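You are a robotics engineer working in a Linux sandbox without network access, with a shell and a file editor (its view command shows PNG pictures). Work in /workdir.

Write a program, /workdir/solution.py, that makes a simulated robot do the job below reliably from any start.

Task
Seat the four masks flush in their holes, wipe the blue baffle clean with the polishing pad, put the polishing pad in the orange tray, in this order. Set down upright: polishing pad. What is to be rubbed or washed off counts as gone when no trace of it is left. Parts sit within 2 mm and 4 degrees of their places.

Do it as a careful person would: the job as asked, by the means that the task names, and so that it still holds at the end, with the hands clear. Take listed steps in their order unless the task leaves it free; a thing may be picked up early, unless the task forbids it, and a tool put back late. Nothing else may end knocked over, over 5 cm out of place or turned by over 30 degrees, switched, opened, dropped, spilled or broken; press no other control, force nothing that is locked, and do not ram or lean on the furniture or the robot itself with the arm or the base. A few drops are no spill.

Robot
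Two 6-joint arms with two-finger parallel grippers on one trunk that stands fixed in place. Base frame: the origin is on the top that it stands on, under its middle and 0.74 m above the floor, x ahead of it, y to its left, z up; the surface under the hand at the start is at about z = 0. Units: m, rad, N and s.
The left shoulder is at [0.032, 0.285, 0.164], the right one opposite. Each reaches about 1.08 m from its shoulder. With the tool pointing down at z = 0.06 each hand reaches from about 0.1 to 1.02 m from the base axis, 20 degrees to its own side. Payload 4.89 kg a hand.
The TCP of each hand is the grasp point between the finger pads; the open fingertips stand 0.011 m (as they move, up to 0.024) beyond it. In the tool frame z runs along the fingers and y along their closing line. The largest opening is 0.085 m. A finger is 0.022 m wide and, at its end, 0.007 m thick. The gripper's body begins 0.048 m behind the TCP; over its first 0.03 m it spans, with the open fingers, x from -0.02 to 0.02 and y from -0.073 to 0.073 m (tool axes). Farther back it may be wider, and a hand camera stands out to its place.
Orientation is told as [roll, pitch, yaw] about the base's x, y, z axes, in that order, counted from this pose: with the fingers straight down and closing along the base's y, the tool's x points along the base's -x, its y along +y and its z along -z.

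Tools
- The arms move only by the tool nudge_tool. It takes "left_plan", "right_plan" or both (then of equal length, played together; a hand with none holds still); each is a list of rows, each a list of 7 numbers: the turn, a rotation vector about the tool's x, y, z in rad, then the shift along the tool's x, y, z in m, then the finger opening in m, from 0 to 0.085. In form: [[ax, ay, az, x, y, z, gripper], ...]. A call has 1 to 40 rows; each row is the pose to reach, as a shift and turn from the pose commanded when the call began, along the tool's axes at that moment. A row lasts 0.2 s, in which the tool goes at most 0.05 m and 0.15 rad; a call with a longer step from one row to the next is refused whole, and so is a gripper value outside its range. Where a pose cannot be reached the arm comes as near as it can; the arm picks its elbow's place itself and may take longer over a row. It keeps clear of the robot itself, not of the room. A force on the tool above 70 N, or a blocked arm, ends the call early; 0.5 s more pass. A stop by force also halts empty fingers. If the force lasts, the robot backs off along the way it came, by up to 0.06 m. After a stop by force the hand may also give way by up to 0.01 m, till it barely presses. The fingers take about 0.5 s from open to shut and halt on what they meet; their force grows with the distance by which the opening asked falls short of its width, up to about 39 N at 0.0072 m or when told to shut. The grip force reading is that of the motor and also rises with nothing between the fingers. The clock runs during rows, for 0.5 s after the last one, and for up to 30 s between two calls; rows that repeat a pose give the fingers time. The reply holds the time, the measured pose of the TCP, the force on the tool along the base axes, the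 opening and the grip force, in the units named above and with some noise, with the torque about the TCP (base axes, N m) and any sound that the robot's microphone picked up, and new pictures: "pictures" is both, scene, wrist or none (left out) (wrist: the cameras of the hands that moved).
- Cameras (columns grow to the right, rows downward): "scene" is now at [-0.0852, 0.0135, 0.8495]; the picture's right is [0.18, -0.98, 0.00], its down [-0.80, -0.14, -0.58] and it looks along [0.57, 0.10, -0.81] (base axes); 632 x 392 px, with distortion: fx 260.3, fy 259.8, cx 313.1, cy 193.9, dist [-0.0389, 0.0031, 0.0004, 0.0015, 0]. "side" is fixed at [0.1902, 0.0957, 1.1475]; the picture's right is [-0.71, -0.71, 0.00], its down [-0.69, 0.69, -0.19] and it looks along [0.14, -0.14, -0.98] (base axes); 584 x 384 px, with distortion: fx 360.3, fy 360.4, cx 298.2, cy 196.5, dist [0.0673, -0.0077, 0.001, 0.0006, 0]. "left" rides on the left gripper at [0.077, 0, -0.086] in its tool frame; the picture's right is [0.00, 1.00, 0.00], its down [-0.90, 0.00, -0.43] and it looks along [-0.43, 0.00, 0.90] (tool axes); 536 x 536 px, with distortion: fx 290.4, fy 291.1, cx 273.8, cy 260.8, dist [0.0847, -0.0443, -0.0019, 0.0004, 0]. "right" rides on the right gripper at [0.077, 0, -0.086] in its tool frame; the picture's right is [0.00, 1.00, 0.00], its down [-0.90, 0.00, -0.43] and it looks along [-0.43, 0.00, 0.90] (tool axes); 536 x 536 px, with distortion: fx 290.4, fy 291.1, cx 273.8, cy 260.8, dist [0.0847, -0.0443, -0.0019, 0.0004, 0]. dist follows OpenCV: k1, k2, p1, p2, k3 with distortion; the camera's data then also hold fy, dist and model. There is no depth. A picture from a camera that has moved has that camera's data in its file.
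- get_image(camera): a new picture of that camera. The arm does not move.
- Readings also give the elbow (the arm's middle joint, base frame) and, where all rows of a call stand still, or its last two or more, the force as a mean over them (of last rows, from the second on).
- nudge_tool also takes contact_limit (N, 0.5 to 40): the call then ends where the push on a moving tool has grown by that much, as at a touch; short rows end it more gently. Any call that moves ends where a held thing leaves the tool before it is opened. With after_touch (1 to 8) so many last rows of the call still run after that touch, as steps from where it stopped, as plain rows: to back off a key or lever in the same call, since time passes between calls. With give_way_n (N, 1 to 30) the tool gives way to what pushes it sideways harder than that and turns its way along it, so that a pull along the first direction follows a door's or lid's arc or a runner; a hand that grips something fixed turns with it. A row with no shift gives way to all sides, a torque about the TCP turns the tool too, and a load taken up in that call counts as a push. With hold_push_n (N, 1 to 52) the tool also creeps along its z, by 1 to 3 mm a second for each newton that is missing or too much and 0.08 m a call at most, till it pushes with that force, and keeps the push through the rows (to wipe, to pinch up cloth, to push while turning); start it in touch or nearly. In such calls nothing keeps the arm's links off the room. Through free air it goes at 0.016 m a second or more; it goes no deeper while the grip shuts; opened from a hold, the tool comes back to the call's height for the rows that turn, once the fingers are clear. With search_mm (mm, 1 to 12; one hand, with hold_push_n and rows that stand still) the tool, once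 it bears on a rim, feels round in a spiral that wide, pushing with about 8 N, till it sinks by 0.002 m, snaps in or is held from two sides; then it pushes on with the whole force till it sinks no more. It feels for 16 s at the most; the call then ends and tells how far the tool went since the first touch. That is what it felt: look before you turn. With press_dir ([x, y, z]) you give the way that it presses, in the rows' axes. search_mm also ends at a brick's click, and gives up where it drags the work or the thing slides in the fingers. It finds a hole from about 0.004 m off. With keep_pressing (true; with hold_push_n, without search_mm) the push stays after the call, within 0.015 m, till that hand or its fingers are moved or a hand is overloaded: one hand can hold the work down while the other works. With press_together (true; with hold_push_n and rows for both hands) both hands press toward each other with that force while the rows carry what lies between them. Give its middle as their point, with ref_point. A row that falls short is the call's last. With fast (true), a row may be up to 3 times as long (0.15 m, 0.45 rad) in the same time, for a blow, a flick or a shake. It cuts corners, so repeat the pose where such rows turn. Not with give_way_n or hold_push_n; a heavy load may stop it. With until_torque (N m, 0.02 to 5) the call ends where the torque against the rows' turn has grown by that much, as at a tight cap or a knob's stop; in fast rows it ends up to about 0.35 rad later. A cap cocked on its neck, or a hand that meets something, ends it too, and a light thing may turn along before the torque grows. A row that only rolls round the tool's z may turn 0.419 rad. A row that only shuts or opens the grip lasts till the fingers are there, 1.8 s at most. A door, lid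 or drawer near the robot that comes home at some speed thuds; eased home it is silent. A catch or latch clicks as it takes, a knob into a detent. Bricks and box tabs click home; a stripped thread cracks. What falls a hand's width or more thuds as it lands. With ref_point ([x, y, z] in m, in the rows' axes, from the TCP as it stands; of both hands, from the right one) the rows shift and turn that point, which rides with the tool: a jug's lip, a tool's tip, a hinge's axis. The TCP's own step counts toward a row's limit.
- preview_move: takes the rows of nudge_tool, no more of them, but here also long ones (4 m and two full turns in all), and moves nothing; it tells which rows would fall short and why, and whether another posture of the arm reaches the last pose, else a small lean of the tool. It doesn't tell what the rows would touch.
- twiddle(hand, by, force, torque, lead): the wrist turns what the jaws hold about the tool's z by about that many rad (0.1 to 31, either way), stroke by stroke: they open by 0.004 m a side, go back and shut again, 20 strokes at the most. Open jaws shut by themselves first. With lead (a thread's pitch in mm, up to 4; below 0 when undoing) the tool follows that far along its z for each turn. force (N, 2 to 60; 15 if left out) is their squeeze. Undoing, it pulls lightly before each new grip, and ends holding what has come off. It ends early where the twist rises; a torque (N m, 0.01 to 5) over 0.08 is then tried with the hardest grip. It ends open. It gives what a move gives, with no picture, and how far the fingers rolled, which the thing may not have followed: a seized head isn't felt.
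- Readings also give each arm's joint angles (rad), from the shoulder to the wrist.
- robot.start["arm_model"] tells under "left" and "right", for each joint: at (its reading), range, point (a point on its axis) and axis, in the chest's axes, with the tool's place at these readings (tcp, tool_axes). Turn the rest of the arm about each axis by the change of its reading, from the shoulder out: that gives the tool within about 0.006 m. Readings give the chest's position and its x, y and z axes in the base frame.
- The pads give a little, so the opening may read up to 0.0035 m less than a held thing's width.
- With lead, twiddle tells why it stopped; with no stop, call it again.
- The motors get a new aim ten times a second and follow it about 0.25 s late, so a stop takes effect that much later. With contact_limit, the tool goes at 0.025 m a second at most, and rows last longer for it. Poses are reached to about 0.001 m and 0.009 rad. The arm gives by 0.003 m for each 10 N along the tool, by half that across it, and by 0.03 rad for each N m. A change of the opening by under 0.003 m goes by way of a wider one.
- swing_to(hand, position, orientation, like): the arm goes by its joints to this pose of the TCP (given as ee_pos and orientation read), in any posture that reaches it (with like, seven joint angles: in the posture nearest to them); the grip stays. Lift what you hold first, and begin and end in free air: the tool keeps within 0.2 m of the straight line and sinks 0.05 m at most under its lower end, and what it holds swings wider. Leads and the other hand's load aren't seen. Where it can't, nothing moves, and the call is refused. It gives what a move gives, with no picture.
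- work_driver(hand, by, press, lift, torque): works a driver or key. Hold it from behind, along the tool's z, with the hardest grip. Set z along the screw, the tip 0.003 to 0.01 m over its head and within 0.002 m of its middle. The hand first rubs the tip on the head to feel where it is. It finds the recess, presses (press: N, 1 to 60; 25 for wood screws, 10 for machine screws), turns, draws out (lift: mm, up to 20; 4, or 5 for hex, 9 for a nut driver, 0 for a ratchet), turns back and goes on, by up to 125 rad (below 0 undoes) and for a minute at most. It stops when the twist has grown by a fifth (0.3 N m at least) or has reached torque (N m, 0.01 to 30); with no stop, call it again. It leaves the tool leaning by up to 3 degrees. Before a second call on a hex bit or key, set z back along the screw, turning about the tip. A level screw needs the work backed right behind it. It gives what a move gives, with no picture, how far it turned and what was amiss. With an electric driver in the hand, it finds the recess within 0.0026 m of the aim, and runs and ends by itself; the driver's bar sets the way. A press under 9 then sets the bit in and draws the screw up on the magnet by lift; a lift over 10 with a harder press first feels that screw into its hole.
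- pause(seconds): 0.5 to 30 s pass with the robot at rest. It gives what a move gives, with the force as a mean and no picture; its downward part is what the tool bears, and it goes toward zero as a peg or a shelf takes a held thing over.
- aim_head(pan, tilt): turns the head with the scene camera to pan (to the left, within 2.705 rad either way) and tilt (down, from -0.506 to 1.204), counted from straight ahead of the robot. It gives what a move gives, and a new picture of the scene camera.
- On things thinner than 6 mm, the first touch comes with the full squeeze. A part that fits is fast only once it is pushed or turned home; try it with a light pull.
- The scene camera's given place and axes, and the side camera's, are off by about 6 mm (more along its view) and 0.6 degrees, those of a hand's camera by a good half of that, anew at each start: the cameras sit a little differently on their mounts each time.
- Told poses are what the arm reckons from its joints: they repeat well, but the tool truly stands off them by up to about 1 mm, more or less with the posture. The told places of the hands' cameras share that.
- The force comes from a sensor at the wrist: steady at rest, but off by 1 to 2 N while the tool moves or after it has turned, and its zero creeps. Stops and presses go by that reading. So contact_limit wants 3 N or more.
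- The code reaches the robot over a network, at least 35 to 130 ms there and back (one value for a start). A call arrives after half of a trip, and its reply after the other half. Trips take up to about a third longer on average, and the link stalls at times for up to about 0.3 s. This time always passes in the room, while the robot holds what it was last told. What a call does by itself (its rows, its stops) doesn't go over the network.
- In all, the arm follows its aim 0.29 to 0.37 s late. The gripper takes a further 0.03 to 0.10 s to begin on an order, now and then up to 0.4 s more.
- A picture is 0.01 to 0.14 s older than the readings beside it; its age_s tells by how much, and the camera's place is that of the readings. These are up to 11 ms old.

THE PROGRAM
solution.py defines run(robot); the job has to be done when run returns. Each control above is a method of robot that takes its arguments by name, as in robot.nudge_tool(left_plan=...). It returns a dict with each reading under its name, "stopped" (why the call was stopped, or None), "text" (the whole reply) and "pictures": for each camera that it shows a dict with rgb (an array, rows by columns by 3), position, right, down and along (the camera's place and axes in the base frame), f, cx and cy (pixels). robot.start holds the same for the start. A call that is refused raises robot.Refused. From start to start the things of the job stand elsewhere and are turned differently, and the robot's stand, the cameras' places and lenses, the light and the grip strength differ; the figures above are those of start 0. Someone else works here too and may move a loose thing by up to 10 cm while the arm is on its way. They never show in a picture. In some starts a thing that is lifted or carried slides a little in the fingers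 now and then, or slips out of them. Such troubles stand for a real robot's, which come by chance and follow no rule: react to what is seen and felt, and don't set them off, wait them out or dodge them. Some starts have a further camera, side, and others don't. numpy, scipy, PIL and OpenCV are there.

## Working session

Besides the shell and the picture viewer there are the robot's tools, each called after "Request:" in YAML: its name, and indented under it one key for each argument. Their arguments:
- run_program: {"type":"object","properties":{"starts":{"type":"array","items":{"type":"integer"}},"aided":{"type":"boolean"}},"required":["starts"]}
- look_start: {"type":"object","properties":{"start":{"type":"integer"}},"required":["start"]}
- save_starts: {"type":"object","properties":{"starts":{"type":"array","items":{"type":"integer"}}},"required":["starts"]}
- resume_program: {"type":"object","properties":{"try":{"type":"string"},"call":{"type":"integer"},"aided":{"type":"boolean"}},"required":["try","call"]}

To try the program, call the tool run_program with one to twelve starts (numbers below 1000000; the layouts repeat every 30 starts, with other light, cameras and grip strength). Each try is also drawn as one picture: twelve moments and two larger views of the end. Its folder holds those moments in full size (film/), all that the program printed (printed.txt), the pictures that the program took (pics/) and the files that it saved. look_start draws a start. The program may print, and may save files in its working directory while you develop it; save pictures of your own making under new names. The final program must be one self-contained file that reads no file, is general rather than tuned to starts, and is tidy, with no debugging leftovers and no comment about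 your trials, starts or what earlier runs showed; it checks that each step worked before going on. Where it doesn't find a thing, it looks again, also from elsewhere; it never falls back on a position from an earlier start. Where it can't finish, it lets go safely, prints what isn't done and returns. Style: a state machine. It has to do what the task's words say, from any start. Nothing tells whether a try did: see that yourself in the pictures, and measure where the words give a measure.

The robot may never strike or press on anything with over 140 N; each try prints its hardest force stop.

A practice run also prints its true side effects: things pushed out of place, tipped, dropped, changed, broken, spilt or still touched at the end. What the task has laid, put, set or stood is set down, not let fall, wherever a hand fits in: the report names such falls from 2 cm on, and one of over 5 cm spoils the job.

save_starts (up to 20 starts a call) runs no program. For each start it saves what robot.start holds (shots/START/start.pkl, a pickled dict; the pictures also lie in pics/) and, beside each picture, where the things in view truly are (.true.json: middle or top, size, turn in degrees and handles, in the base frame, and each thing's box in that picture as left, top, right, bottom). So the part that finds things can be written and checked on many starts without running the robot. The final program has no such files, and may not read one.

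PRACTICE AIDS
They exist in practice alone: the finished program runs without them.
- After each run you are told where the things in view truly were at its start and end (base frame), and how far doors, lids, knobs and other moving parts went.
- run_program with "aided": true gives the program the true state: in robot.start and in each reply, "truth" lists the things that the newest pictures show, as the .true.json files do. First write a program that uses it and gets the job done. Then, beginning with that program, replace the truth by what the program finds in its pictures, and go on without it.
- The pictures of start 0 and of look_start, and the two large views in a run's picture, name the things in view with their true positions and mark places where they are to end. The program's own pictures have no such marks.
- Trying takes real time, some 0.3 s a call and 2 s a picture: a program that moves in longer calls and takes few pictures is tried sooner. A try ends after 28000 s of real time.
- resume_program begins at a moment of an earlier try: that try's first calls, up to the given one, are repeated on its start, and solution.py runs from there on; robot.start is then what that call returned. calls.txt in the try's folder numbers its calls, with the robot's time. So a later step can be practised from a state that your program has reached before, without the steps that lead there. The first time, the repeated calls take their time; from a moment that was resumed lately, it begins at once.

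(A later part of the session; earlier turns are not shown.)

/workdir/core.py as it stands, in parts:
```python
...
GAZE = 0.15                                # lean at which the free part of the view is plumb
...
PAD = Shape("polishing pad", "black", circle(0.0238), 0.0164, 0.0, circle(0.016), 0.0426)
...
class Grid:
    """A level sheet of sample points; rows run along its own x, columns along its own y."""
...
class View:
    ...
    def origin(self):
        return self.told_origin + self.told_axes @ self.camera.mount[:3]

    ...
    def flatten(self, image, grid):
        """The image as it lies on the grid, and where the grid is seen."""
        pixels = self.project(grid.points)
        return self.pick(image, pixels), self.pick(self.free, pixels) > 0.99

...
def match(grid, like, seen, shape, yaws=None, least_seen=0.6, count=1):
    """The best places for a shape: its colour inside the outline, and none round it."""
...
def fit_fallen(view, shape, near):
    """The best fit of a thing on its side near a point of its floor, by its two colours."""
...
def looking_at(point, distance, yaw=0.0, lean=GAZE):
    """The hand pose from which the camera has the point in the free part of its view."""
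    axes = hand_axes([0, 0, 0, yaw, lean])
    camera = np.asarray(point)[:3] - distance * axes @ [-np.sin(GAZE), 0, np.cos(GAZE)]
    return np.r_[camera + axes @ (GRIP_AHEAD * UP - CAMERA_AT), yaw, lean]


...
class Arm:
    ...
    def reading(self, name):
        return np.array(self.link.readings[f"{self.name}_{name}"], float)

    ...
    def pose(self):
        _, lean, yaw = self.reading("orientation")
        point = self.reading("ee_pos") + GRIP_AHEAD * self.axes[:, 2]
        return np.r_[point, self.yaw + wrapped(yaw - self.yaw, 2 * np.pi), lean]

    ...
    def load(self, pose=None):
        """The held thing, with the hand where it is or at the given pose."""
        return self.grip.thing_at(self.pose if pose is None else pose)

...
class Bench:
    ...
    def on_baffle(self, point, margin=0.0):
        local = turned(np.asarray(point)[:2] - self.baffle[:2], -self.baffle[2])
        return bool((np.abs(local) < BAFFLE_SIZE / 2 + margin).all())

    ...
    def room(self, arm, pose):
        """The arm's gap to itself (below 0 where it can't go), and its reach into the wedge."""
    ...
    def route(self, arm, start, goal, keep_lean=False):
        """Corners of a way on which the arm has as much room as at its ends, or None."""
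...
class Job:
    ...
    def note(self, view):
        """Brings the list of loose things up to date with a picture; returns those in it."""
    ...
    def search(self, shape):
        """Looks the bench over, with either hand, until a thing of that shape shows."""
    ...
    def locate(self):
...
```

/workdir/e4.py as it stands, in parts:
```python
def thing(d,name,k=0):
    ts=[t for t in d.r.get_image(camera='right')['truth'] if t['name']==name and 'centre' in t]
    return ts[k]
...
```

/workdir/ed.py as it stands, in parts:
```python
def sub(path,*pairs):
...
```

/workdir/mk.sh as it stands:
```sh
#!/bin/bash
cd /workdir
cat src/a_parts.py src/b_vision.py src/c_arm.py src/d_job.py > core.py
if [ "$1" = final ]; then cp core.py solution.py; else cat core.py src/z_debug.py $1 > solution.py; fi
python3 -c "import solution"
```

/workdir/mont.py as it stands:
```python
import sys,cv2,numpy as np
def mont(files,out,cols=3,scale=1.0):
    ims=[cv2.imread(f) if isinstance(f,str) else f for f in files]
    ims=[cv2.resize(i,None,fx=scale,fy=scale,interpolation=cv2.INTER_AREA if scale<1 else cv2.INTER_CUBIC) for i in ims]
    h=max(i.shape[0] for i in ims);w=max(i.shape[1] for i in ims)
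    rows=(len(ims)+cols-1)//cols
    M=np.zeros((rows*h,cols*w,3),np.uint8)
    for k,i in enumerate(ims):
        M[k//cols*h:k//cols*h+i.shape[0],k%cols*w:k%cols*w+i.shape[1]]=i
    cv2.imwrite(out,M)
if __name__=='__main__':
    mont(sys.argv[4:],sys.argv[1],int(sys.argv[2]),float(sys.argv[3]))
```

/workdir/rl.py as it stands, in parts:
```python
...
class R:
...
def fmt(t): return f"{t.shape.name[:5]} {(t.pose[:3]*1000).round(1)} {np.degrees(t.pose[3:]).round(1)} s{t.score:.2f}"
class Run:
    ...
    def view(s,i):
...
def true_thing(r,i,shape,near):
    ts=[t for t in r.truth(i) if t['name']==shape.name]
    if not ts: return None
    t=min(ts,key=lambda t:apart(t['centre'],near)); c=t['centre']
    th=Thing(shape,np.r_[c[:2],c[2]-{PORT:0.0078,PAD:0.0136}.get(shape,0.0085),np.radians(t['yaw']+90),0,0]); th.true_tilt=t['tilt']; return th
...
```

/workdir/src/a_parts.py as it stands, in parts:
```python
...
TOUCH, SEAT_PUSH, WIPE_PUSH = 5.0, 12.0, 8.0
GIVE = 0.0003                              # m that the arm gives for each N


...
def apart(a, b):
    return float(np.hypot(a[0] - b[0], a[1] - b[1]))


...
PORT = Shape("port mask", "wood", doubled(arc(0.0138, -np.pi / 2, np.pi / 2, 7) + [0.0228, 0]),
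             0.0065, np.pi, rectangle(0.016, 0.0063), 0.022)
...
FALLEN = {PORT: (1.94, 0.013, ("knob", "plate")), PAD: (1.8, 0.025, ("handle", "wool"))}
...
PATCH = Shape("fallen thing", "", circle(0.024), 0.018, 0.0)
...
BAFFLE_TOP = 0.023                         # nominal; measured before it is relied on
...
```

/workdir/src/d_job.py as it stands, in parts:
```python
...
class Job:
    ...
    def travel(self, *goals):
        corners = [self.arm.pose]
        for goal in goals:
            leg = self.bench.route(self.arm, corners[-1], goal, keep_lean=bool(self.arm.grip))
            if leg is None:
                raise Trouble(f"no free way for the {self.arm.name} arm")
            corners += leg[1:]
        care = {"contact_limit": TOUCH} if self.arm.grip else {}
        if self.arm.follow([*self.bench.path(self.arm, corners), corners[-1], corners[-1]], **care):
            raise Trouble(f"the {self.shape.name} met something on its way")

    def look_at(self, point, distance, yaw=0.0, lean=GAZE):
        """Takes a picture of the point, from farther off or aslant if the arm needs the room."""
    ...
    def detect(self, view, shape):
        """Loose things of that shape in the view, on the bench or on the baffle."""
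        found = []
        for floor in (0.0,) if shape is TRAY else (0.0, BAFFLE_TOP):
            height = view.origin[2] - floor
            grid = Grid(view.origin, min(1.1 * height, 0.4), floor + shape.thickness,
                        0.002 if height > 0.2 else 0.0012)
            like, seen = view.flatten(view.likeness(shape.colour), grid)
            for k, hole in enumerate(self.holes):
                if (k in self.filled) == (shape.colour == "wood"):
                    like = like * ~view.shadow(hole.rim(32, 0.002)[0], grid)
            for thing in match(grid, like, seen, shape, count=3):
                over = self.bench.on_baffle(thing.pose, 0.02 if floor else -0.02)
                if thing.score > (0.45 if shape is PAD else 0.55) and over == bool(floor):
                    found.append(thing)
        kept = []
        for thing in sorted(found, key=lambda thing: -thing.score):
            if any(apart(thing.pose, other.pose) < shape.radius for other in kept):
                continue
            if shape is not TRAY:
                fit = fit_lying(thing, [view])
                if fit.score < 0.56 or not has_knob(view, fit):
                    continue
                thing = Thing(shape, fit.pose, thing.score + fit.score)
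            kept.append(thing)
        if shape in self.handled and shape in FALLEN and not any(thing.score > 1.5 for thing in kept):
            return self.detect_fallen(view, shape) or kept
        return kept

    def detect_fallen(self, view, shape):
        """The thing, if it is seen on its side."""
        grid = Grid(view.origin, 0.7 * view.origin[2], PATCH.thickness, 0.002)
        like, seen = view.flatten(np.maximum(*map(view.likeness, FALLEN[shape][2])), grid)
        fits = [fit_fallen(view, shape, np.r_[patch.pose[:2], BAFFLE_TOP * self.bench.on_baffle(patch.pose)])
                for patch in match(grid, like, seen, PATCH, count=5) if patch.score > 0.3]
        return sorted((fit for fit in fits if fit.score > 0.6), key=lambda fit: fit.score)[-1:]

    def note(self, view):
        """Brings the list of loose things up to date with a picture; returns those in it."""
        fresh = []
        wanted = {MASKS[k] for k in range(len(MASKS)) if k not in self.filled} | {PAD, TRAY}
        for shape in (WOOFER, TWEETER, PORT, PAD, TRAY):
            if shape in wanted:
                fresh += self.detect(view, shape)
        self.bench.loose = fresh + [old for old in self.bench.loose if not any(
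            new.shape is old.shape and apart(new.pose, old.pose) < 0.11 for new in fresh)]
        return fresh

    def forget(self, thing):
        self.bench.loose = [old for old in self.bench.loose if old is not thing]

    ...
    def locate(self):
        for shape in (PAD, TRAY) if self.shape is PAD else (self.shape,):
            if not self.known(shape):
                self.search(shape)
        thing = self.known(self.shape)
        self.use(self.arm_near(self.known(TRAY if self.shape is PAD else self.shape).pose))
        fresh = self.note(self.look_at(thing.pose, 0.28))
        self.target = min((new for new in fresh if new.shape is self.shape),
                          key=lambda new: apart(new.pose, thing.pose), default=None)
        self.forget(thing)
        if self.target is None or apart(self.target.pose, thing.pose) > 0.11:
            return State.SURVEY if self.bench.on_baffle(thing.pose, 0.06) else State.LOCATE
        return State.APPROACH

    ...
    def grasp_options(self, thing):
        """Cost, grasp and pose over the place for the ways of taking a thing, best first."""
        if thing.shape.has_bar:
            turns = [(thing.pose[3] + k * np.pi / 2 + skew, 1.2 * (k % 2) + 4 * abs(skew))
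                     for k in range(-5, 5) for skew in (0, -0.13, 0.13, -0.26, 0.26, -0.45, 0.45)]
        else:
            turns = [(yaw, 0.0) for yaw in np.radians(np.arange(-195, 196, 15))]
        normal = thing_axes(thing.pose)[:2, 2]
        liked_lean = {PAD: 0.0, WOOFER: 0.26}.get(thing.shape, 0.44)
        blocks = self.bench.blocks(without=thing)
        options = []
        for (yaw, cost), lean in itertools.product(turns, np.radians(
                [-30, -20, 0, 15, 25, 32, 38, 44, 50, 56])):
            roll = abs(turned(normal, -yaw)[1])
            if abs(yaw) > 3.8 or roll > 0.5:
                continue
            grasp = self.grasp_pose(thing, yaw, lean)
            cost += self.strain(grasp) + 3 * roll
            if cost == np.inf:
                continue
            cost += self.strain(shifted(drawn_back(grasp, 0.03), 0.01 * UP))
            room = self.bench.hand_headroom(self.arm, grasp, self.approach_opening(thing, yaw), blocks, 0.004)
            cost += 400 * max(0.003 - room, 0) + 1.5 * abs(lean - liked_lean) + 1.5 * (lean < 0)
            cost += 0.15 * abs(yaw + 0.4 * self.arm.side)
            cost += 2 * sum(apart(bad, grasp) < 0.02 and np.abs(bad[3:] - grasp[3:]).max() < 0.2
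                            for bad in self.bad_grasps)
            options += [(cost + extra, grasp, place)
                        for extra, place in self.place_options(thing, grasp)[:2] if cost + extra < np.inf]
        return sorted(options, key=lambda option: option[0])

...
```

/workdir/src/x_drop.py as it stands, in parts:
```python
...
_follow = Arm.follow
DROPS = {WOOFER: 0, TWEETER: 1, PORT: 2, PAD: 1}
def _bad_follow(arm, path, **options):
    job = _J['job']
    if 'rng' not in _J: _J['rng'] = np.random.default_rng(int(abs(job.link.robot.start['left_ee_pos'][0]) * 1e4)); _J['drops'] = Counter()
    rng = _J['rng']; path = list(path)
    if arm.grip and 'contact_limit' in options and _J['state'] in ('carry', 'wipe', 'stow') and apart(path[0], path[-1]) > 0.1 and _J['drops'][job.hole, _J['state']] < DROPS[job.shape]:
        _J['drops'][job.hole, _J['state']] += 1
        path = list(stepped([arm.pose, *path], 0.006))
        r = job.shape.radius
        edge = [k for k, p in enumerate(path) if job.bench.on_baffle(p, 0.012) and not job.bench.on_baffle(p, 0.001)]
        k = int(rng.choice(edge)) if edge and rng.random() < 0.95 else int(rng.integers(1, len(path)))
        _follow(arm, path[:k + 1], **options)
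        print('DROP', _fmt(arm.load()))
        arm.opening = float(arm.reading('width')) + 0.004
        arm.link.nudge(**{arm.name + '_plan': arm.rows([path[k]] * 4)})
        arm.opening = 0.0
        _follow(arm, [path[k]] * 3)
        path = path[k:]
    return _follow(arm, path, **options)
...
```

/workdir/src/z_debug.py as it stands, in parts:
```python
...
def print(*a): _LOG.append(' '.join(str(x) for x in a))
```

```bash
cd /workdir && python3 odd.py 015 | cut -c1-200 | head -70; grep -c STAND_UP runs/015*/log.txt; tail -8 runs/015_start21/log.txt | sed 's/  */ /g'| cut -c1-200
```

```text
== 015_start3
[155s c71 v26] SEAT left the woofer mask bears on the rim; feeling for the hole
[170s c75 v26] CHECK_SEAT left  CHECK woofe [329.5 160.5 22.6] [ 0.6 0.1 -0.2] s0.95 d [-0. -2. -0.3] hi 0.5 TRUE [0.33, 0.16, 0.031] yaw 9.0 tilt 0
[181s c82 v29] APPROACH right the tweeter mask is not where it was seen; looking again
[270s c126 v44] CARRY right DROP port [ 202.5 -180.4 40.6] [160.4 0.2 0.5] s1.00
[287s c130 v44] ALIGN right  held port [ 329.6 -140.5 28.2] [-180.2 -0. 0.3] s0.94 d [ 0. 0.2 -12.5] [-0.2 0. 0.2] TRUE [0.329, -0.14, 0.036] yaw 0.0 tilt 0
[323s c153 v51] CHECK_GRIP right DROP polis [ 248.6 -271.7 39.6] [ -0.1 -54.4 21.8] s1.00
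[323s c153 v51] CHECK_GRIP right wipe: the polishing pad has left the fingers
[362s c173 v55] STAND_UP right stand_up: the polishing pad met something on its way
[369s c175 v55] PUT_BACK right put_back: the polishing pad met something on its way
[490s c227 v66] STOW right DROP polis [ 258.4 -177.3 50.6] [-45. -0.1 -0.1] s1.00
[490s c227 v66] STOW right  held polis [ 257.7 -230.4 20.1] [-43. 0. -3.6] s0.87 d [ 0.1 -0.1 -9.6] [ 2. 0.1 -3.5] TRUE [0.258, -0.23, 0.032] yaw 77.0 tilt 1
[524s c242 v70] CHECK_ALL right  CHECK woofe [331. 159.8 22.7] [ 0.2 -0.4 0.2] s0.97 d [ 0.2 -2.1 0.2] hi 0.7 TRUE [0.33, 0.16, 0.031] yaw 9.0 tilt 0
== 015_start6
[129s c60 v22] GRIP left grip: the fingers did not shut on the woofer mask
[238s c105 v35] SEAT right the tweeter mask bears on the rim; feeling for the hole
[273s c123 v40] CARRY right DROP port [ 239.3 -184.1 40.7] [177.8 -0. -0. ] s1.00
[273s c123 v40] CARRY right carry: the port mask met something on its way
[331s c146 v44] CARRY right DROP port [ 239.3 -183.9 41.1] [178.2 0. 0. ] s1.00
[352s c151 v44] ALIGN right  held port [ 329.9 -140.5 30.8] [180.3 -0. -0.1] s0.86 d [ -0.2 -0.1 -11. ] [ 0.6 -0. -0.2] TRUE [0.33, -0.141, 0.038] yaw 0.0 tilt 0
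[381s c173 v51] CHECK_GRIP right DROP polis [ 337.4 -243.3 39.2] [-127.9 59.6 11.7] s1.00
[381s c173 v51] CHECK_GRIP right wipe: the polishing pad has left the fingers
[462s c209 v57] STAND_UP right stand_up: the polishing pad met something on its way
[468s c211 v57] PUT_BACK right put_back: the polishing pad met something on its way
[586s c263 v68] STOW right DROP polis [ 258.3 -183.4 50.6] [-45.3 -0. -0. ] s1.00
[586s c263 v68] STOW right  held polis [ 257.7 -230.4 18.8] [-45.6 -0. -2. ] s0.86 d [ 0.3 -0.3 -10.1] [-0.3 -0. -2. ] TRUE [0.258, -0.23, 0.031] yaw 195.0 tilt 0
== 015_start7
[249s c112 v38] CARRY right DROP port [ 244.5 -183.4 40.8] [176.5 0. 0.1] s1.00
[249s c112 v38] CARRY right carry: the port mask met something on its way
[309s c135 v42] CARRY right DROP port [ 244.7 -183.4 40.8] [176. 0. 0.1] s1.00
[309s c135 v42] CARRY right carry: the port mask met something on its way
[414s c181 v53] CHECK_GRIP right DROP polis [ 261.9 -271.8 40.1] [ 45. -39.3 38.9] s1.00
[414s c181 v53] CHECK_GRIP right wipe: the polishing pad has left the fingers
[575s c254 v69] STOW right DROP polis [ 256.2 -177.4 51. ] [-44.1 -0. -0.2] s1.00
[575s c254 v69] STOW right  held polis [ 245.1 -229.7 17.4] [-45.2 -0. -1.3] s0.78 d [-10.9 0. -11.2] [-0.5 0. -1.1] TRUE [0.245, -0.23, 0.03] yaw 37.0 tilt 0
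== 015_start10
[248s c114 v39] CARRY right DROP port [ 241.3 -185.3 41.1] [178.4 -0. -0.2] s1.00
[269s c119 v39] ALIGN right  held port [ 330.1 -140.9 31.3] [178.2 0. 0.3] s0.93 d [ 0.1 0.3 -9.9] [-1.2 0. 0.2] TRUE [0.331, -0.14, 0.038] yaw -2.0 tilt 1
[299s c143 v47] CHECK_GRIP right wipe: the polishing pad met something on its way
[305s c146 v48] PUT_BACK right put_back: the polishing pad met something on its way
[333s c162 v51] WIPE right DROP polis [ 256.6 -179.6 50.7] [-0. 0. 0.] s1.00
[412s c191 v57] STOW right DROP polis [ 256. -183.6 51.1] [0.1 0. 0.2] s1.00
[412s c191 v57] STOW right  held polis [ 251.2 -231. 14.3] [-4.1 0.1 3.8] s0.68 d [ -5.2 0.2 -14.1] [-4.3 0.1 4. ] TRUE [0.251, -0.23, 0.031] yaw -20.0 tilt 2
== 015_start21
[249s c112 v38] CARRY right DROP port [ 243.5 -179.1 40.9] [177.5 0. 0.1] s1.00
[269s c117 v38] ALIGN right  held port [ 331.4 -140.2 30.1] [179.8 0. -0.1] s0.93 d [ 0.6 0.1 -11.3] [-0.2 0. -0.2] TRUE [0.331, -0.14, 0.037] yaw 0.0 tilt 1
[271s c120 v40] SEAT right the port mask bears on the rim; feeling for the hole
[307s c137 v44] CHECK_GRIP right DROP polis [ 207.7 -243.9 40.5] [-8.5 7.7 61.9] s1.00
[307s c137 v44] CHECK_GRIP right wipe: the polishing pad has left the fingers
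[331s c149 v47] LOCATE right locate: no place to look from
[336s c152 v48] LOCATE right locate: no place to look from
[341s c155 v49] LOCATE right locate: no place to look from
[345s c158 v50] LOCATE right locate: no place to look from
[349s c161 v51] LOCATE right locate: no place to look from
[354s c164 v52] LOCATE right locate: no place to look from
[359s c167 v53] LOCATE right locate: no place to look from
[363s c170 v54] LOCATE right locate: no place to look from
[368s c173 v55] LOCATE right locate: no place to look from
[372s c176 v56] LOCATE right locate: no place to look from
[377s c179 v57] LOCATE right locate: no place to look from
[382s c182 v58] LOCATE right locate: no place to look from
[386s c185 v59] LOCATE right locate: no place to look from
[391s c188 v60] LOCATE right locate: no place to look from
[396s c191 v61] GIVE_UP right Not done: the baffle is not wiped clean; the pad is not upright in the tray
== 015_start29
[240s c113 v38] CHECK_GRIP right  held port [ 177.5 -367.2 15.7] [129.7 -0.5 0.6] s0.83 d [-0.4 -0.4 -3.1] [ 0.2 -0.5 0.6] TRUE [0.178, -0.367, 0.026] yaw -50.0 tilt 0
[240s c114 v39] CARRY right DROP port [ 233.5 -178.1 39.7] [171.8 0. -0. ] s1.00
[240s c114 v39] CARRY right carry: the port mask has left the fingers
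[324s c147 v46] GRIP right grip: the fingers did not shut on the port mask
[347s c159 v49] LOCATE right locate: the port mask is not to be seen
runs/015_start10/log.txt:0
runs/015_start21/log.txt:0
runs/015_start29/log.txt:1
runs/015_start3/log.txt:2
runs/015_start6/log.txt:3
runs/015_start7/log.txt:2
[391s cpu56 c188 v60] LOCATE right
locate: no place to look from
[391s cpu56 c188 v60] RECOVER right
[394s cpu56 c189 v60] SURVEY right
 shift [[0.0, -0.5], [0.6, -0.5], [0.3, -0.5], [0.8, -0.5]] s0.96
 note 
[396s cpu57 c191 v61] GIVE_UP right
Not done: the baffle is not wiped clean; the pad is not upright in the tray
```

```bash
cd /workdir && awk '/has left the/{f=1} f' runs/015_start29/log.txt | sed 's/  */ /g; s/; the commanded.*//; s/| orang.*//; s/| polis.*//' | cut -c1-200 | grep -v '^ note orang\|shift\|CHOOSE\|open' | head -50
```

```text
carry: the port mask has left the fingers
[253s cpu31 c118 v39] RECOVER right
 note port [ 225.3 -229.2 13. ] [345. 107.4 -28.8] s0.72 
[262s cpu34 c123 v40] SURVEY right
 note polis [ 437.5 -240. 16.6] [-1. -1.2 -0.7] s1.37
[267s cpu36 c125 v41] LOCATE right
 note port [ 224.8 -228.6 13. ] [345. 107.4 -28.8] s0.76 
[273s cpu39 c127 v42] APPROACH right
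 grasp [ 0.2191 -0.2497 0.0185] [75. 15.] room [0.085 0. ] TRUE [0.223, -0.234, 0.01] yaw 169.0 tilt 111
[279s cpu39 c129 v42] GRIP right
 nudge {'contact_limit': 8.0} F [ 0. 0.4 -0.1] w 0.052 [ 0.2195 -0.2505 0.0189 1.314 0.269 ] 
[286s cpu39 c133 v42] STAND_UP right
 nudge {'contact_limit': 5.0} F [-0.4 0.4 0.8] w 0.032 port [ 258.6 -125.1 49.9] [ 0.2 68.4 0.2] s1.00 
 nudge {'contact_limit': 5.0} F [0.3 0.2 0.7] w 0.032 port [ 258.7 -124.9 36. ] [ 0. 68.4 0. ] s1.00 stopped in row 10 (right hand): the force on the tool change 
 note port [ 257.4 -126.6 36. ] [ 0. 111.2 0. ] s0.60 
[304s cpu41 c139 v43] LOCATE right
 note polis [ 436.4 -238.6 18.4] [0.4 3.2 2.2] s1.56 
[307s cpu43 c141 v44] SURVEY right
 note port [ 256.9 -121.4 32.2] [-2.7 25.8 5.9] s1.41 
[312s cpu47 c143 v45] LOCATE right
 note port [ 257.6 -126.1 36. ] [ 0. 111.2 0. ] s0.60 
[318s cpu49 c145 v46] APPROACH right
 grasp [ 0.2576 -0.1538 0.0415] [-75. 56.] room [0.055 0. ] TRUE [0.258, -0.13, 0.033] yaw 182.0 tilt 111
[324s cpu49 c147 v46] GRIP right
 nudge {'contact_limit': 8.0} F [0.5 0.1 0.4] w 0.054 [ 0.2577 -0.1543 0.0419 -1.304 0.976 ] 
grip: the fingers did not shut on the port mask
[329s cpu49 c150 v46] RECOVER right
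[334s cpu49 c153 v46] SURVEY right
 note port [ 247.7 -117.8 37.9] [161.2 3.1 -1.2] s1.33 
[338s cpu51 c155 v47] LOCATE right
 note polis [ 434.5 -236.3 17.4] [-3.2 16.9 1.9] s1.37 
[342s cpu53 c157 v48] SURVEY right
 note polis [ 437.4 -239.2 17.1] [ 0.8 -1.1 -0.8] s1.42
[347s cpu55 c159 v49] LOCATE right
 note polis [ 437.6 -240.3 16.4] [ 0. -0. -0.] s1.51 
 note polis [ 437.9 -239.7 16.5] [ 0. -0. 0.] s1.83 
 note polis [ 437.7 -239.7 16.4] [ 0. -0. -0.] s1.55 
 note polis [ 437.4 -240. 16.3] [ 0. -0. -0.] s1.56 
 note polis [ 437.7 -239.9 16.4] [-0. 0. -0.] s1.59 
 note polis [ 438.2 -239.7 16.4] [-0. 0. 0.] s1.58 
 note 
 note 
 note 
 note 
 note 
 note 
locate: the port mask is not to be seen
[407s cpu80 c184 v61] RECOVER left
[411s cpu80 c185 v61] SURVEY left
 note port [ 248. -119.1 36.2] [159.4 7.1 0.4] s1.32 
```

```bash
cd /workdir && f(){ awk "/$2/{f=1} f" runs/$1/log.txt | sed 's/  */ /g; s/; the commanded.*//; s/| orang.*//' | cut -c1-170 | grep -v '^ note orang\|shift\|CHOOSE\|open' | head -$3; echo; }; f 015_start3 'pad has left' 26; f 015_start21 'pad has left' 12;  f 015_start6 'pad has left' 32 | tail -23; f 015_start10 '299s' 8
```

```text
wipe: the polishing pad has left the fingers
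[334s cpu40 c158 v52] RECOVER right
 note polis [ 287.2 -230.6 25. ] [217.5 -81.8 -62.8] s0.77 
[342s cpu41 c163 v53] SURVEY right
 note 
[346s cpu42 c165 v54] LOCATE right
 note polis [ 288.6 -229.4 25. ] [210. -89.3 -51.6] s0.76 
[350s cpu43 c167 v55] APPROACH right
 grasp [ 0.2764 -0.2083 0.0193] [-60. -30.] room [0.074 0. ] TRUE [0.281, -0.22, 0.022] yaw 122.0 tilt 103
[355s cpu43 c169 v55] GRIP right
 nudge {'contact_limit': 8.0} F [-0.4 0.4 0.2] w 0.0524 [ 0.2763 -0.208 0.0192 -1.045 -0.52 ] 
[362s cpu43 c173 v55] STAND_UP right
 nudge {'contact_limit': 5.0} F [-5. -1.2 -1.5] w 0.0312 polis [ 258.5 -126.5 59.1] [-158.7 -13.8 -5.5] s1.00 stopped in row 18 (right hand): the force on the tool change
stand_up: the polishing pad met something on its way
[368s cpu43 c174 v55] RECOVER right
[369s cpu43 c175 v55] PUT_BACK right
 nudge {'contact_limit': 5.0} F [4.3 0.9 0.9] w 0.0312 polis [ 288. -224.3 71.6] [-150.5 -59.8 -29.3] s1.00 stopped in row 15 (right hand): the force on the tool change 
put_back: the polishing pad met something on its way
[375s cpu43 c177 v55] RECOVER right
[376s cpu43 c178 v55] PUT_BACK right
 nudge {'contact_limit': 5.0} F [ 0.9 -0.5 1.2] w 0.0312 polis [ 287.8 -229.2 24.8] [-150. -57.8 -29.3] s1.00 stopped in row 28 (right hand): the force on the tool change
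[386s cpu43 c181 v55] LOCATE right
 note polis [ 286.4 -230. 25. ] [210. -89.3 -51.6] s0.75 
[389s cpu44 c183 v56] APPROACH right
 grasp [ 0.2743 -0.2089 0.0193] [-60. -30.] room [0.074 0. ] TRUE [0.282, -0.219, 0.022] yaw 117.0 tilt 103
[394s cpu44 c185 v56] GRIP right

wipe: the polishing pad has left the fingers
[319s cpu32 c142 v45] RECOVER right
 note polis [ 240.9 -247.5 25. ] [135. -72.9 72.9] s0.74 
[327s cpu33 c147 v46] SURVEY right
 note 
[331s cpu35 c149 v47] LOCATE right
locate: no place to look from
[331s cpu35 c149 v47] RECOVER right
[334s cpu35 c150 v47] SURVEY right
 note 
[336s cpu37 c152 v48] LOCATE right
locate: no place to look from

 nudge {'contact_limit': 8.0} F [ 0.1 -0.1 0.1] w 0.0524 [ 0.3808 -0.2756 0.0181 2.351 -0.002 ] 
[426s cpu52 c195 v55] STAND_UP right
 nudge {'contact_limit': 5.0} F [-0.3 1. 0.5] w 0.0316 polis [ 257.7 -125.7 59.5] [-17.4 72.4 -14.6] s1.00 
 nudge {'contact_limit': 5.0} F [0.1 0. 0.8] w 0.0316 polis [ 257.8 -125.5 47.8] [-17.4 72.4 -14.5] s1.00 stopped in row 8 (right hand): the force on the tool changed 
 note polis [ 246.4 -122.5 48. ] [352.5 102.3 -13.5] s0.74 
[446s cpu53 c201 v56] LOCATE right
 note polis [ 247. -121.8 48. ] [352.5 102.3 -13.5] s0.74 
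[449s cpu55 c203 v57] APPROACH right
 grasp [ 0.2436 -0.1473 0.042 ] [ 90. -20.] room [0.052 0. ] TRUE [0.245, -0.132, 0.045] yaw -89.0 tilt 103
[455s cpu55 c205 v57] GRIP right
 nudge {'contact_limit': 8.0} F [ 0.7 -0.2 -0.5] w 0.0524 [ 0.2437 -0.147 0.0414 1.569 -0.349 ] 
[462s cpu55 c209 v57] STAND_UP right
 nudge {'contact_limit': 5.0} F [-4. -2.1 1.6] w 0.032 polis [ 258.7 -125.3 59.2] [-22. 21.4 -5.7] s1.00 stopped in row 15 (right hand): the force on the tool change 
stand_up: the polishing pad met something on its way
[466s cpu55 c210 v57] RECOVER right
[468s cpu55 c211 v57] PUT_BACK right
 nudge {'contact_limit': 5.0} F [ 3.6 2.4 -1.4] w 0.032 polis [ 244.6 -121.6 77.7] [ 1. 79.4 -0.3] s1.00 stopped in row 15 (right hand): the force on the tool change 
put_back: the polishing pad met something on its way
[472s cpu55 c213 v57] RECOVER right
[474s cpu55 c214 v57] PUT_BACK right
 nudge {'contact_limit': 5.0} F [1. 0.3 0.3] w 0.032 polis [ 244.3 -121.6 48.3] [ 1.3 77.8 -0.3] s1.00 stopped in row 18 (right hand): the force on the tool change 
[481s cpu55 c217 v57] LOCATE right

[299s cpu33 c143 v47] CHECK_GRIP right
 held polis [ 382.2 -249.3 30.7] [ 0. -0.3 0.3] s0.83 d [-0.2 -0.3 0.1] [ 0. -0. 0.] TRUE [0.382, -0.248, 0.044] yaw -29.0 tilt 1
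 nudge {'contact_limit': 5.0} F [ 3.2 -3.2 -2.1] w 0.0308 polis [ 293. -234.1 45.7] [-106.6 36.4 32.6] s1.00 stopped in row 19 (right hand): the force on the tool change 
wipe: the polishing pad met something on its way
[304s cpu33 c145 v48] RECOVER right
[305s cpu33 c146 v48] PUT_BACK right
 nudge {'contact_limit': 5.0} F [-3.2 3.5 1.4] w 0.0308 polis [ 380.4 -249.1 46.9] [-1. -0.9 0.9] s1.00 stopped in row 19 (right hand): the force on the tool change 
put_back: the polishing pad met something on its way
```

```bash
cd /workdir && cat > t16.py <<'EOF'
from rl import *
r=Run('015_start21')
for i in (45,46,47,48):
    v=r.view(i); job=r.job; arm=job.arm; print(i,arm.name,arm.pose,job.bench.room(arm,arm.pose),arm.reading('joint angles'))
EOF
python3 t16.py; grep -A3 'v44\] CHECK_GRIP' runs/015_start21/log.txt; python3 - <<'EOF'
import glob,re,numpy as np
o=[]
for f in glob.glob('/workdir/runs/01[0-2]*/log.txt'):
    st=''
    for l in open(f):
        if l[0]=='[': st=l.split()[-2]
        m=re.search(r"contact_limit': 5.0} F \[(.*?)\]",l)
        if m and 'stopped' not in l: o.append((np.linalg.norm([float(x) for x in m[1].split()]).round(1),st))
print(len(o),sorted(o)[-8:])
EOF
```

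```text
45 right [ 0.2695 -0.2444  0.2212 -0.005   0.152 ] (np.float64(0.1033540648746129), 0.0) [ 0.161 -0.532  0.     2.213  1.531  1.546  0.162]
46 right [0.3632 0.0352 0.264  0.004  0.152 ] (np.float64(0.10705722253813171), 0.0) [0.689 0.157 0.    1.559 1.599 1.477 0.681]
47 right [0.3645 0.0344 0.2844 0.004  0.15  ] (np.float64(0.10698030450636478), 0.0) [0.688 0.15  0.    1.513 1.546 1.477 0.679]
48 right [ 0.3644  0.0351  0.2447 -0.005   0.15  ] (np.float64(0.10703787644725413), 0.0) [0.688 0.164 0.    1.6   1.649 1.475 0.688]
[307s cpu32 c137 v44] CHECK_GRIP right
   held polis [ 385.6 -251.    30.5] [ 0. -0. -0.] s0.85 d [-0.3  0.5 -0.1] [ 0. -0. -0.]  TRUE [0.386, -0.251, 0.044] yaw -30.0 tilt 0
   nudge {'contact_limit': 5.0} F [ 1.6 -1.1 -1.4] w 0.032 polis [ 207.7 -243.9   40.5] [-8.5  7.7 61.9] s1.00  
DROP polis [ 207.7 -243.9   40.5] [-8.5  7.7 61.9] s1.00
252 [(np.float64(1.9), 'CARRY'), (np.float64(2.0), 'CARRY'), (np.float64(2.1), 'CARRY'), (np.float64(2.1), 'CARRY'), (np.float64(2.5), 'CARRY'), (np.float64(2.5), 'CARRY'), (np.float64(2.9), 'CARRY'), (np.float64(4.5), 'SEAT')]
```

```bash
cd /workdir && cat >> t16.py <<'EOF'
p=np.array([.2409,-.2475,.025]); outward=np.arctan2(*(p[:2]-arm.base[:2])[::-1])
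for far in (0,.06,.12,.2):
  for st in [(0,GAZE),(0,0),(outward,.35),(outward,-.2),(outward,.55)]:
    g=looking_at(p,.28+far,*st); print(g,np.round(job.bench.room(arm,g),3),job.bench.route(arm,arm.pose,g) is not None)
print(job.bench.baffle)
EOF
python3 t16.py | tail -21; awk '/pad has left/{f=1} f' runs/015_start21/log.txt | head -7; grep -n orang runs/015_start21/log.txt | tail -3 | cut -c1-250
```

```text
[ 0.3024 -0.2475  0.1966  0.      0.15  ] [0.103 0.   ] True
[ 0.2761 -0.2475  0.2039  0.      0.    ] [0.102 0.   ] True
[ 0.3091 -0.1823  0.181   0.7625  0.35  ] [0.096 0.   ] True
[ 0.2401 -0.2482  0.2073  0.7625 -0.2   ] [0.094 0.   ] True
[ 0.3302 -0.1622  0.1591  0.7625  0.55  ] [0.095 0.   ] True
[ 0.3024 -0.2475  0.2566  0.      0.15  ] [0.103 0.   ] True
[ 0.2671 -0.2475  0.2632  0.      0.    ] [0.102 0.   ] True
[ 0.3177 -0.1741  0.2398  0.7625  0.35  ] [0.096 0.   ] True
[ 0.2252 -0.2625  0.2636  0.7625 -0.2   ] [0.11 0.  ] True
[ 0.3471 -0.1461  0.2144  0.7625  0.55  ] [0.095 0.   ] True
[ 0.3024 -0.2475  0.3166  0.      0.15  ] [0.103 0.   ] True
[ 0.2581 -0.2475  0.3225  0.      0.    ] [0.102 0.   ] True
[ 0.3264 -0.1659  0.2986  0.7625  0.35  ] [0.097 0.   ] True
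[ 0.2104 -0.2767  0.32    0.7625 -0.2   ] [0.111 0.   ] True
[ 0.364  -0.1299  0.2696  0.7625  0.55  ] [0.095 0.   ] True
[ 0.3024 -0.2475  0.3966  0.      0.15  ] [0.103 0.   ] True
[ 0.2462 -0.2475  0.4016  0.      0.    ] [0.102 0.   ] True
[ 0.3379 -0.1549  0.377   0.7625  0.35  ] [0.097 0.   ] True
[ 0.1905 -0.2956  0.3951  0.7625 -0.2   ] [-1.  1.] True
[ 0.3865 -0.1084  0.3433  0.7625  0.55  ] [0.096 0.   ] True
[0.3028 0.0346 0.    ]
wipe: the polishing pad has left the fingers
[319s cpu32 c142 v45] RECOVER right
   note polis [ 240.9 -247.5   25. ] [135.  -72.9  72.9] s0.74 | orang [ 361.8 -368.6   18. ] [0. 0. 0.] s0.89
[327s cpu33 c147 v46] SURVEY right
   shift [[0.1, -0.5], [0.6, -0.5], [0.3, -0.5], [0.8, -0.5]] s0.96
   note 
[331s cpu35 c149 v47] CHOOSE right
116:   note polis [ 386.5 -251.    16.4] [ 0. -0. -0.] s1.75 | orang [ 364. -370.   18.] [0. 0. 0.] s0.95
118:   note polis [ 386.3 -250.9   16.5] [ 0. -0. -0.] s1.50 | orang [ 363.9 -369.7   18. ] [0. 0. 0.] s0.94
128:   note polis [ 240.9 -247.5   25. ] [135.  -72.9  72.9] s0.74 | orang [ 361.8 -368.6   18. ] [0. 0. 0.] s0.89
```

```bash
cd /workdir && sed -n 145,156p runs/015_start21/calls.txt | cut -c1-200; sed -n 128,140p runs/015_start21/log.txt | cut -c1-200; python3 - <<'EOF'
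from rl import *
print(R.start['arm_model']['right']['point'][0], R.start['chest position'])
s=pickle.load(open('/workdir/shots/21/start.pkl','rb'));print(s['arm_model']['right']['point'][0], s['chest position'])
EOF
```

```text
145 323.7 s nudge_tool
146 326.7 s nudge_tool
147 326.9 s get_image
148 331.2 s nudge_tool
149 331.3 s get_image
150 334.5 s pause
151 335.9 s nudge_tool
152 336.1 s get_image
153 339.3 s pause
154 340.9 s nudge_tool
155 341.0 s get_image
156 343.6 s pause
   note polis [ 240.9 -247.5   25. ] [135.  -72.9  72.9] s0.74 | orang [ 361.8 -368.6   18. ] [0. 0. 0.] s0.89
[327s cpu33 c147 v46] SURVEY right
   shift [[0.1, -0.5], [0.6, -0.5], [0.3, -0.5], [0.8, -0.5]] s0.96
   note 
[331s cpu35 c149 v47] CHOOSE right
[331s cpu35 c149 v47] LOCATE right
locate: no place to look from
[331s cpu35 c149 v47] RECOVER right
[334s cpu35 c150 v47] SURVEY right
   shift [[-0.1, -0.5], [0.4, -0.5], [0.1, -0.5], [0.5, -0.5]] s0.98
   note 
[336s cpu37 c152 v48] CHOOSE right
[336s cpu37 c152 v48] LOCATE right
[0.06, -0.42, 0.0] [0.0001, -0.0002, 0.164]
[0.06, -0.42, 0.0] [-0.0001, 0.0001, 0.1641]
```

```bash
cd /workdir && cat > t16.py <<'EOF'
from rl import *
r=Run('015_start21'); job=r.job; job.handled={PAD}; job.shape=PAD
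job.note(r.view(45)); r.view(46); print([fmt(t) for t in job.bench.loose])
job.travel=lambda *g: print('travel',g)
print(job.locate())
EOF
python3 t16.py; grep -n 'polis' runs/015_start21/log.txt | cut -c1-220 | head -20
```

```text
['polis [ 240.9 -247.5   25. ] [135.  -72.9  72.9] s0.74', 'orang [ 361.8 -368.6   18. ] [0. 0. 0.] s0.89']
travel (array([ 0.3024, -0.2475,  0.1966,  0.    ,  0.15  ]),)
State.LOCATE
6:   note tweet [ 186.4 -254.9    6.4] [25. -0. -0.] s1.92 | port  [ 228.8 -377.1    3.1] [165.3   2.3  -1.6] s1.78 | polis [ 386.9 -250.7   16.5] [-0. -0.  0.] s1.58 | orang [ 362.5 -369.9   18. ] [0. 0. 0.] s0.96
40:   note woofe [349.9 402.8   6.6] [-0.1 -0.   0. ] s1.94 | polis [595.9 514.7  19.8] [  2.6  24.1 -23.1] s1.10
64:   note tweet [ 186.3 -254.4    6.3] [25. -0. -0.] s1.93 | port  [ 229.  -375.8    6.4] [164.7  -0.    0. ] s1.74 | polis [ 386.7 -250.5   16.4] [ 0. -0. -0.] s1.45
116:   note polis [ 386.5 -251.    16.4] [ 0. -0. -0.] s1.75 | orang [ 364. -370.   18.] [0. 0. 0.] s0.95
118:   note polis [ 386.3 -250.9   16.5] [ 0. -0. -0.] s1.50 | orang [ 363.9 -369.7   18. ] [0. 0. 0.] s0.94
123:   held polis [ 385.6 -251.    30.5] [ 0. -0. -0.] s0.85 d [-0.3  0.5 -0.1] [ 0. -0. -0.]  TRUE [0.386, -0.251, 0.044] yaw -30.0 tilt 0
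124:   nudge {'contact_limit': 5.0} F [ 1.6 -1.1 -1.4] w 0.032 polis [ 207.7 -243.9   40.5] [-8.5  7.7 61.9] s1.00  
125:DROP polis [ 207.7 -243.9   40.5] [-8.5  7.7 61.9] s1.00
126:wipe: the polishing pad has left the fingers
128:   note polis [ 240.9 -247.5   25. ] [135.  -72.9  72.9] s0.74 | orang [ 361.8 -368.6   18. ] [0. 0. 0.] s0.89
```

```bash
cd /workdir && cat > e5.py <<'EOF'
from ed import sub
sub('src/d_job.py',
'''            return self.detect_fallen(view, shape) or kept
''','''            return self.detect_fallen(view, shape, 0.6 if kept else 0.52) or kept
''',
('''    def detect_fallen(self, view, shape):''','''    def note('''),'''    def detect_fallen(self, view, shape, least_score):
        """The thing, if it is seen on its side."""
        grid = Grid(view.origin, 0.7 * view.origin[2], PATCH.thickness, 0.002)
        like, seen = view.flatten(np.maximum(*map(view.likeness, FALLEN[shape][2])), grid)
        spots = [patch.pose[:2] for patch in match(grid, like, seen, PATCH, count=6)
                 if patch.score > 0.3 and all(apart(patch.pose, hole.pose) > 0.04 for hole in self.holes)]
        fits = [fit_fallen(view, shape, np.r_[spot, BAFFLE_TOP * self.bench.on_baffle(spot)])
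                for spot in spots]
        return sorted((fit for fit in fits if fit.score > least_score), key=lambda fit: fit.score)[-1:]

''',
'''        fresh = self.note(self.look_at(thing.pose, 0.28))
''','''        self.forget(thing)
        fresh = self.note(self.look_at(thing.pose, 0.28))
''',
'''default=None)
        self.forget(thing)
''','''default=None)
''',
'roll > 0.5:','roll > (0.14 if thing.fallen else 0.5):',
'''        care = {"contact_limit": TOUCH} if self.arm.grip else {}
''','''        turn = np.ptp(corners, axis=0)[3:].sum()
        care = {"contact_limit": TOUCH + TURN_DRIFT * float(turn)} if self.arm.grip else {}
''')
sub('src/a_parts.py',
'''GIVE = 0.0003                              # m that the arm gives for each N
''','''TURN_DRIFT = 1.5                           # of the force reading, for each rad that the hand turns
''')
EOF
python3 e5.py; grep -n GIVE\\b src/*.py;  ./mk.sh; cat > t15.py <<'EOF'
from rl import *
ims=[]
for d,sh,ii in (('015_start29',PORT,(42,43,44,45,46,47,48,49)),):
    r=Run(d); r.job.handled={sh}
    for i in ii:
        v=r.view(i); t=true_thing(r,i,sh,[.25,-.12]); print(d,i,[fmt(t) for t in r.job.detect(v,sh)], t and fmt(fit_fallen(v,sh,np.r_[t.pose[:2],.023])))
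EOF
python3 t15.py
```

```text
015_start29 42 ['port  [ 257.4 -126.6   36. ] [  0.  111.2   0. ] s0.60'] port  [ 256.5 -127.    36. ] [  0.  111.2   0. ] s0.60
015_start29 43 ['port  [ 257. -125.   36.] [  7.5 110.2  14.5] s0.60'] port  [ 256.5 -125.5   36. ] [  7.5 110.2  14.5] s0.60
015_start29 44 ['port  [ 256.9 -121.4   32.2] [-2.7 25.8  5.9] s1.41'] port  [ 255.  -122.5   36. ] [  0.  111.2   0. ] s0.51
015_start29 45 ['port  [ 257.6 -126.1   36. ] [  0.  111.2   0. ] s0.60'] port  [ 258. -124.   36.] [  0.  111.2   0. ] s0.60
015_start29 46 ['port  [ 247.7 -117.8   37.9] [161.2   3.1  -1.2] s1.33'] port  [ 249.5 -120.    36. ] [345.  107.4 -28.8] s0.47
015_start29 47 ['port  [ 249.3 -123.8   36. ] [337.5 102.7 -42.5] s0.57'] port  [ 248. -123.   36.] [337.5 102.7 -42.5] s0.56
015_start29 48 [] port  [ 248.  -118.5   36. ] [345.  107.4 -28.8] s0.48
015_start29 49 ['port  [ 247.9 -122.    36. ] [337.5 102.7 -42.5] s0.59'] port  [ 248.  -121.5   36. ] [337.5 102.7 -42.5] s0.60
```

```bash
cd /workdir && sed -i 's/PORT: 2, PAD: 1/PORT: 3, PAD: 1/; s/on_baffle(p, 0.012) and not job.bench.on_baffle(p, 0.001)/on_baffle(p, 0.016) and not job.bench.on_baffle(p, 0.004)/' src/x_drop.py && ./mk.sh src/x_drop.py
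```

```text
(no output)
```

Request:
run_program:
  starts: [3,6,21,29]
  aided: true

```text
start 3: the program ran to its end; ended at 480 s after 216 calls; force stops 0; side effects: none; picture: runs/016_start3/film.png
truly, at the start (base frame, m): woofer mask middle [0.191, 0.346, 0.014], turned -75.0 degrees; woofer mask middle [0.357, 0.347, 0.014], turned -89.0 degrees; tweeter mask middle [0.271, -0.252, 0.014], turned -53.0 degrees; port mask middle [0.138, -0.245, 0.013], turned -139.0 degrees; polishing pad middle [0.388, -0.253, 0.03], turned -117.0 degrees; blue baffle middle [0.302, 0.035, 0.014], turned -90.0 degrees; orange tray top [0.365, -0.37, 0.004], turned -90.0 degrees; leaflet middle [0.593, 0.066, 0.133], turned -94.0 degrees; notebook middle [0.6, -0.435, 0.007], turned -6.0 degrees; orange tray middle [0.365, -0.37, 0.009], turned -90.0 degrees
truly, at the end (base frame, m): woofer mask middle [0.33, -0.049, 0.031], turned -75.0 degrees; woofer mask middle [0.33, 0.162, 0.031], turned -89.0 degrees; tweeter mask middle [0.33, 0.056, 0.031], turned -90.0 degrees; port mask middle [0.329, -0.141, 0.03], turned -90.0 degrees; polishing pad middle [0.362, -0.364, 0.034], turned -44.0 degrees; blue baffle middle [0.302, 0.034, 0.014], turned -90.0 degrees; orange tray top [0.365, -0.37, 0.004], turned -90.0 degrees; orange tray middle [0.365, -0.37, 0.009], turned -90.0 degrees; pen pot middle [0.61, 0.535, 0.049], turned -90.0 degrees; notebook middle [0.6, -0.435, 0.007], turned -6.0 degrees
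Done: masks seated, baffle clean, pad upright in the tray.

start 6: the program ran to its end; ended at 637 s after 299 calls; force stops 0; side effects: none; picture: runs/016_start6/film.png
truly, at the start (base frame, m): woofer mask middle [0.214, 0.371, 0.014], turned -62.0 degrees; woofer mask middle [0.469, 0.378, 0.014], turned -79.0 degrees; tweeter mask middle [0.24, -0.255, 0.014], turned -55.0 degrees; port mask middle [0.212, -0.392, 0.013], turned -100.0 degrees; polishing pad middle [0.333, -0.256, 0.03], turned -91.0 degrees; blue baffle middle [0.302, 0.035, 0.014], turned -90.0 degrees; orange tray top [0.365, -0.37, 0.004], turned -90.0 degrees; leaflet middle [0.541, 0.0, 0.133], turned -89.0 degrees; notebook middle [0.6, -0.435, 0.007], turned -6.0 degrees; orange tray middle [0.365, -0.37, 0.009], turned -90.0 degrees; pen pot middle [0.61, 0.535, 0.049], turned -90.0 degrees
truly, at the end (base frame, m): woofer mask middle [0.33, -0.048, 0.031], turned -62.0 degrees; woofer mask middle [0.33, 0.162, 0.031], turned -79.0 degrees; tweeter mask middle [0.33, 0.057, 0.031], turned -90.0 degrees; port mask middle [0.33, -0.14, 0.03], turned -90.0 degrees; polishing pad middle [0.361, -0.362, 0.034], turned 135.0 degrees; blue baffle middle [0.302, 0.035, 0.014], turned -90.0 degrees; orange tray top [0.365, -0.37, 0.004], turned -90.0 degrees; orange tray middle [0.365, -0.37, 0.009], turned -90.0 degrees; pen pot middle [0.61, 0.535, 0.049], turned -90.0 degrees; notebook middle [0.6, -0.435, 0.007], turned -6.0 degrees
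Done: masks seated, baffle clean, pad upright in the tray.

start 21: the program ran to its end; ended at 349 s after 146 calls; force stops 0; side effects: none; picture: runs/016_start21/film.png
truly, at the start (base frame, m): woofer mask middle [0.204, 0.357, 0.014], turned -90.0 degrees; woofer mask middle [0.35, 0.402, 0.014], turned -85.0 degrees; tweeter mask middle [0.186, -0.255, 0.014], turned -65.0 degrees; port mask middle [0.229, -0.376, 0.013], turned -105.0 degrees; polishing pad middle [0.386, -0.251, 0.03], turned -120.0 degrees; blue baffle middle [0.302, 0.035, 0.014], turned -90.0 degrees; orange tray top [0.365, -0.37, 0.004], turned -90.0 degrees; leaflet middle [0.538, 0.041, 0.133], turned -90.0 degrees; notebook middle [0.6, -0.435, 0.007], turned -6.0 degrees; orange tray middle [0.365, -0.37, 0.009], turned -90.0 degrees
truly, at the end (base frame, m): woofer mask middle [0.33, -0.048, 0.031], turned -89.0 degrees; woofer mask middle [0.33, 0.161, 0.031], turned -85.0 degrees; tweeter mask middle [0.097, -0.289, 0.014], turned -60.0 degrees; port mask middle [0.229, -0.376, 0.013], turned -105.0 degrees; polishing pad middle [0.386, -0.251, 0.03], turned -120.0 degrees; blue baffle middle [0.302, 0.035, 0.014], turned -90.0 degrees; orange tray top [0.365, -0.37, 0.004], turned -90.0 degrees; orange tray middle [0.365, -0.37, 0.009], turned -90.0 degrees; pen pot middle [0.61, 0.535, 0.049], turned -90.0 degrees; notebook middle [0.6, -0.435, 0.007], turned -6.0 degrees
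Not done: a tweeter mask is not seated; a port mask is not seated; the baffle is not wiped clean; the pad is not upright in the tray

start 29: the program ran to its end; ended at 749 s after 354 calls; force stops 0; side effects: none; picture: runs/016_start29/film.png
truly, at the start (base frame, m): woofer mask middle [0.244, 0.389, 0.014], turned -110.0 degrees; woofer mask middle [0.406, 0.364, 0.014], turned -108.0 degrees; tweeter mask middle [0.223, -0.257, 0.014], turned -59.0 degrees; port mask middle [0.177, -0.368, 0.013], turned -140.0 degrees; polishing pad middle [0.438, -0.239, 0.03], turned -61.0 degrees; blue baffle middle [0.302, 0.035, 0.014], turned -90.0 degrees; orange tray top [0.365, -0.37, 0.004], turned -90.0 degrees; leaflet middle [0.576, 0.061, 0.133], turned -92.0 degrees; orange tray middle [0.365, -0.37, 0.009], turned -90.0 degrees; notebook middle [0.6, -0.435, 0.007], turned -6.0 degrees
truly, at the end (base frame, m): woofer mask middle [0.33, -0.048, 0.031], turned -106.0 degrees; woofer mask middle [0.331, 0.162, 0.031], turned -108.0 degrees; tweeter mask middle [0.331, 0.058, 0.031], turned -90.0 degrees; port mask middle [0.33, -0.14, 0.03], turned -90.0 degrees; polishing pad middle [0.362, -0.367, 0.034], turned -69.0 degrees; blue baffle middle [0.302, 0.035, 0.014], turned -90.0 degrees; orange tray top [0.365, -0.37, 0.004], turned -90.0 degrees; orange tray middle [0.365, -0.37, 0.009], turned -90.0 degrees; pen pot middle [0.61, 0.535, 0.049], turned -90.0 degrees; notebook middle [0.6, -0.435, 0.007], turned -6.0 degrees
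Done: masks seated, baffle clean, pad upright in the tray.
```

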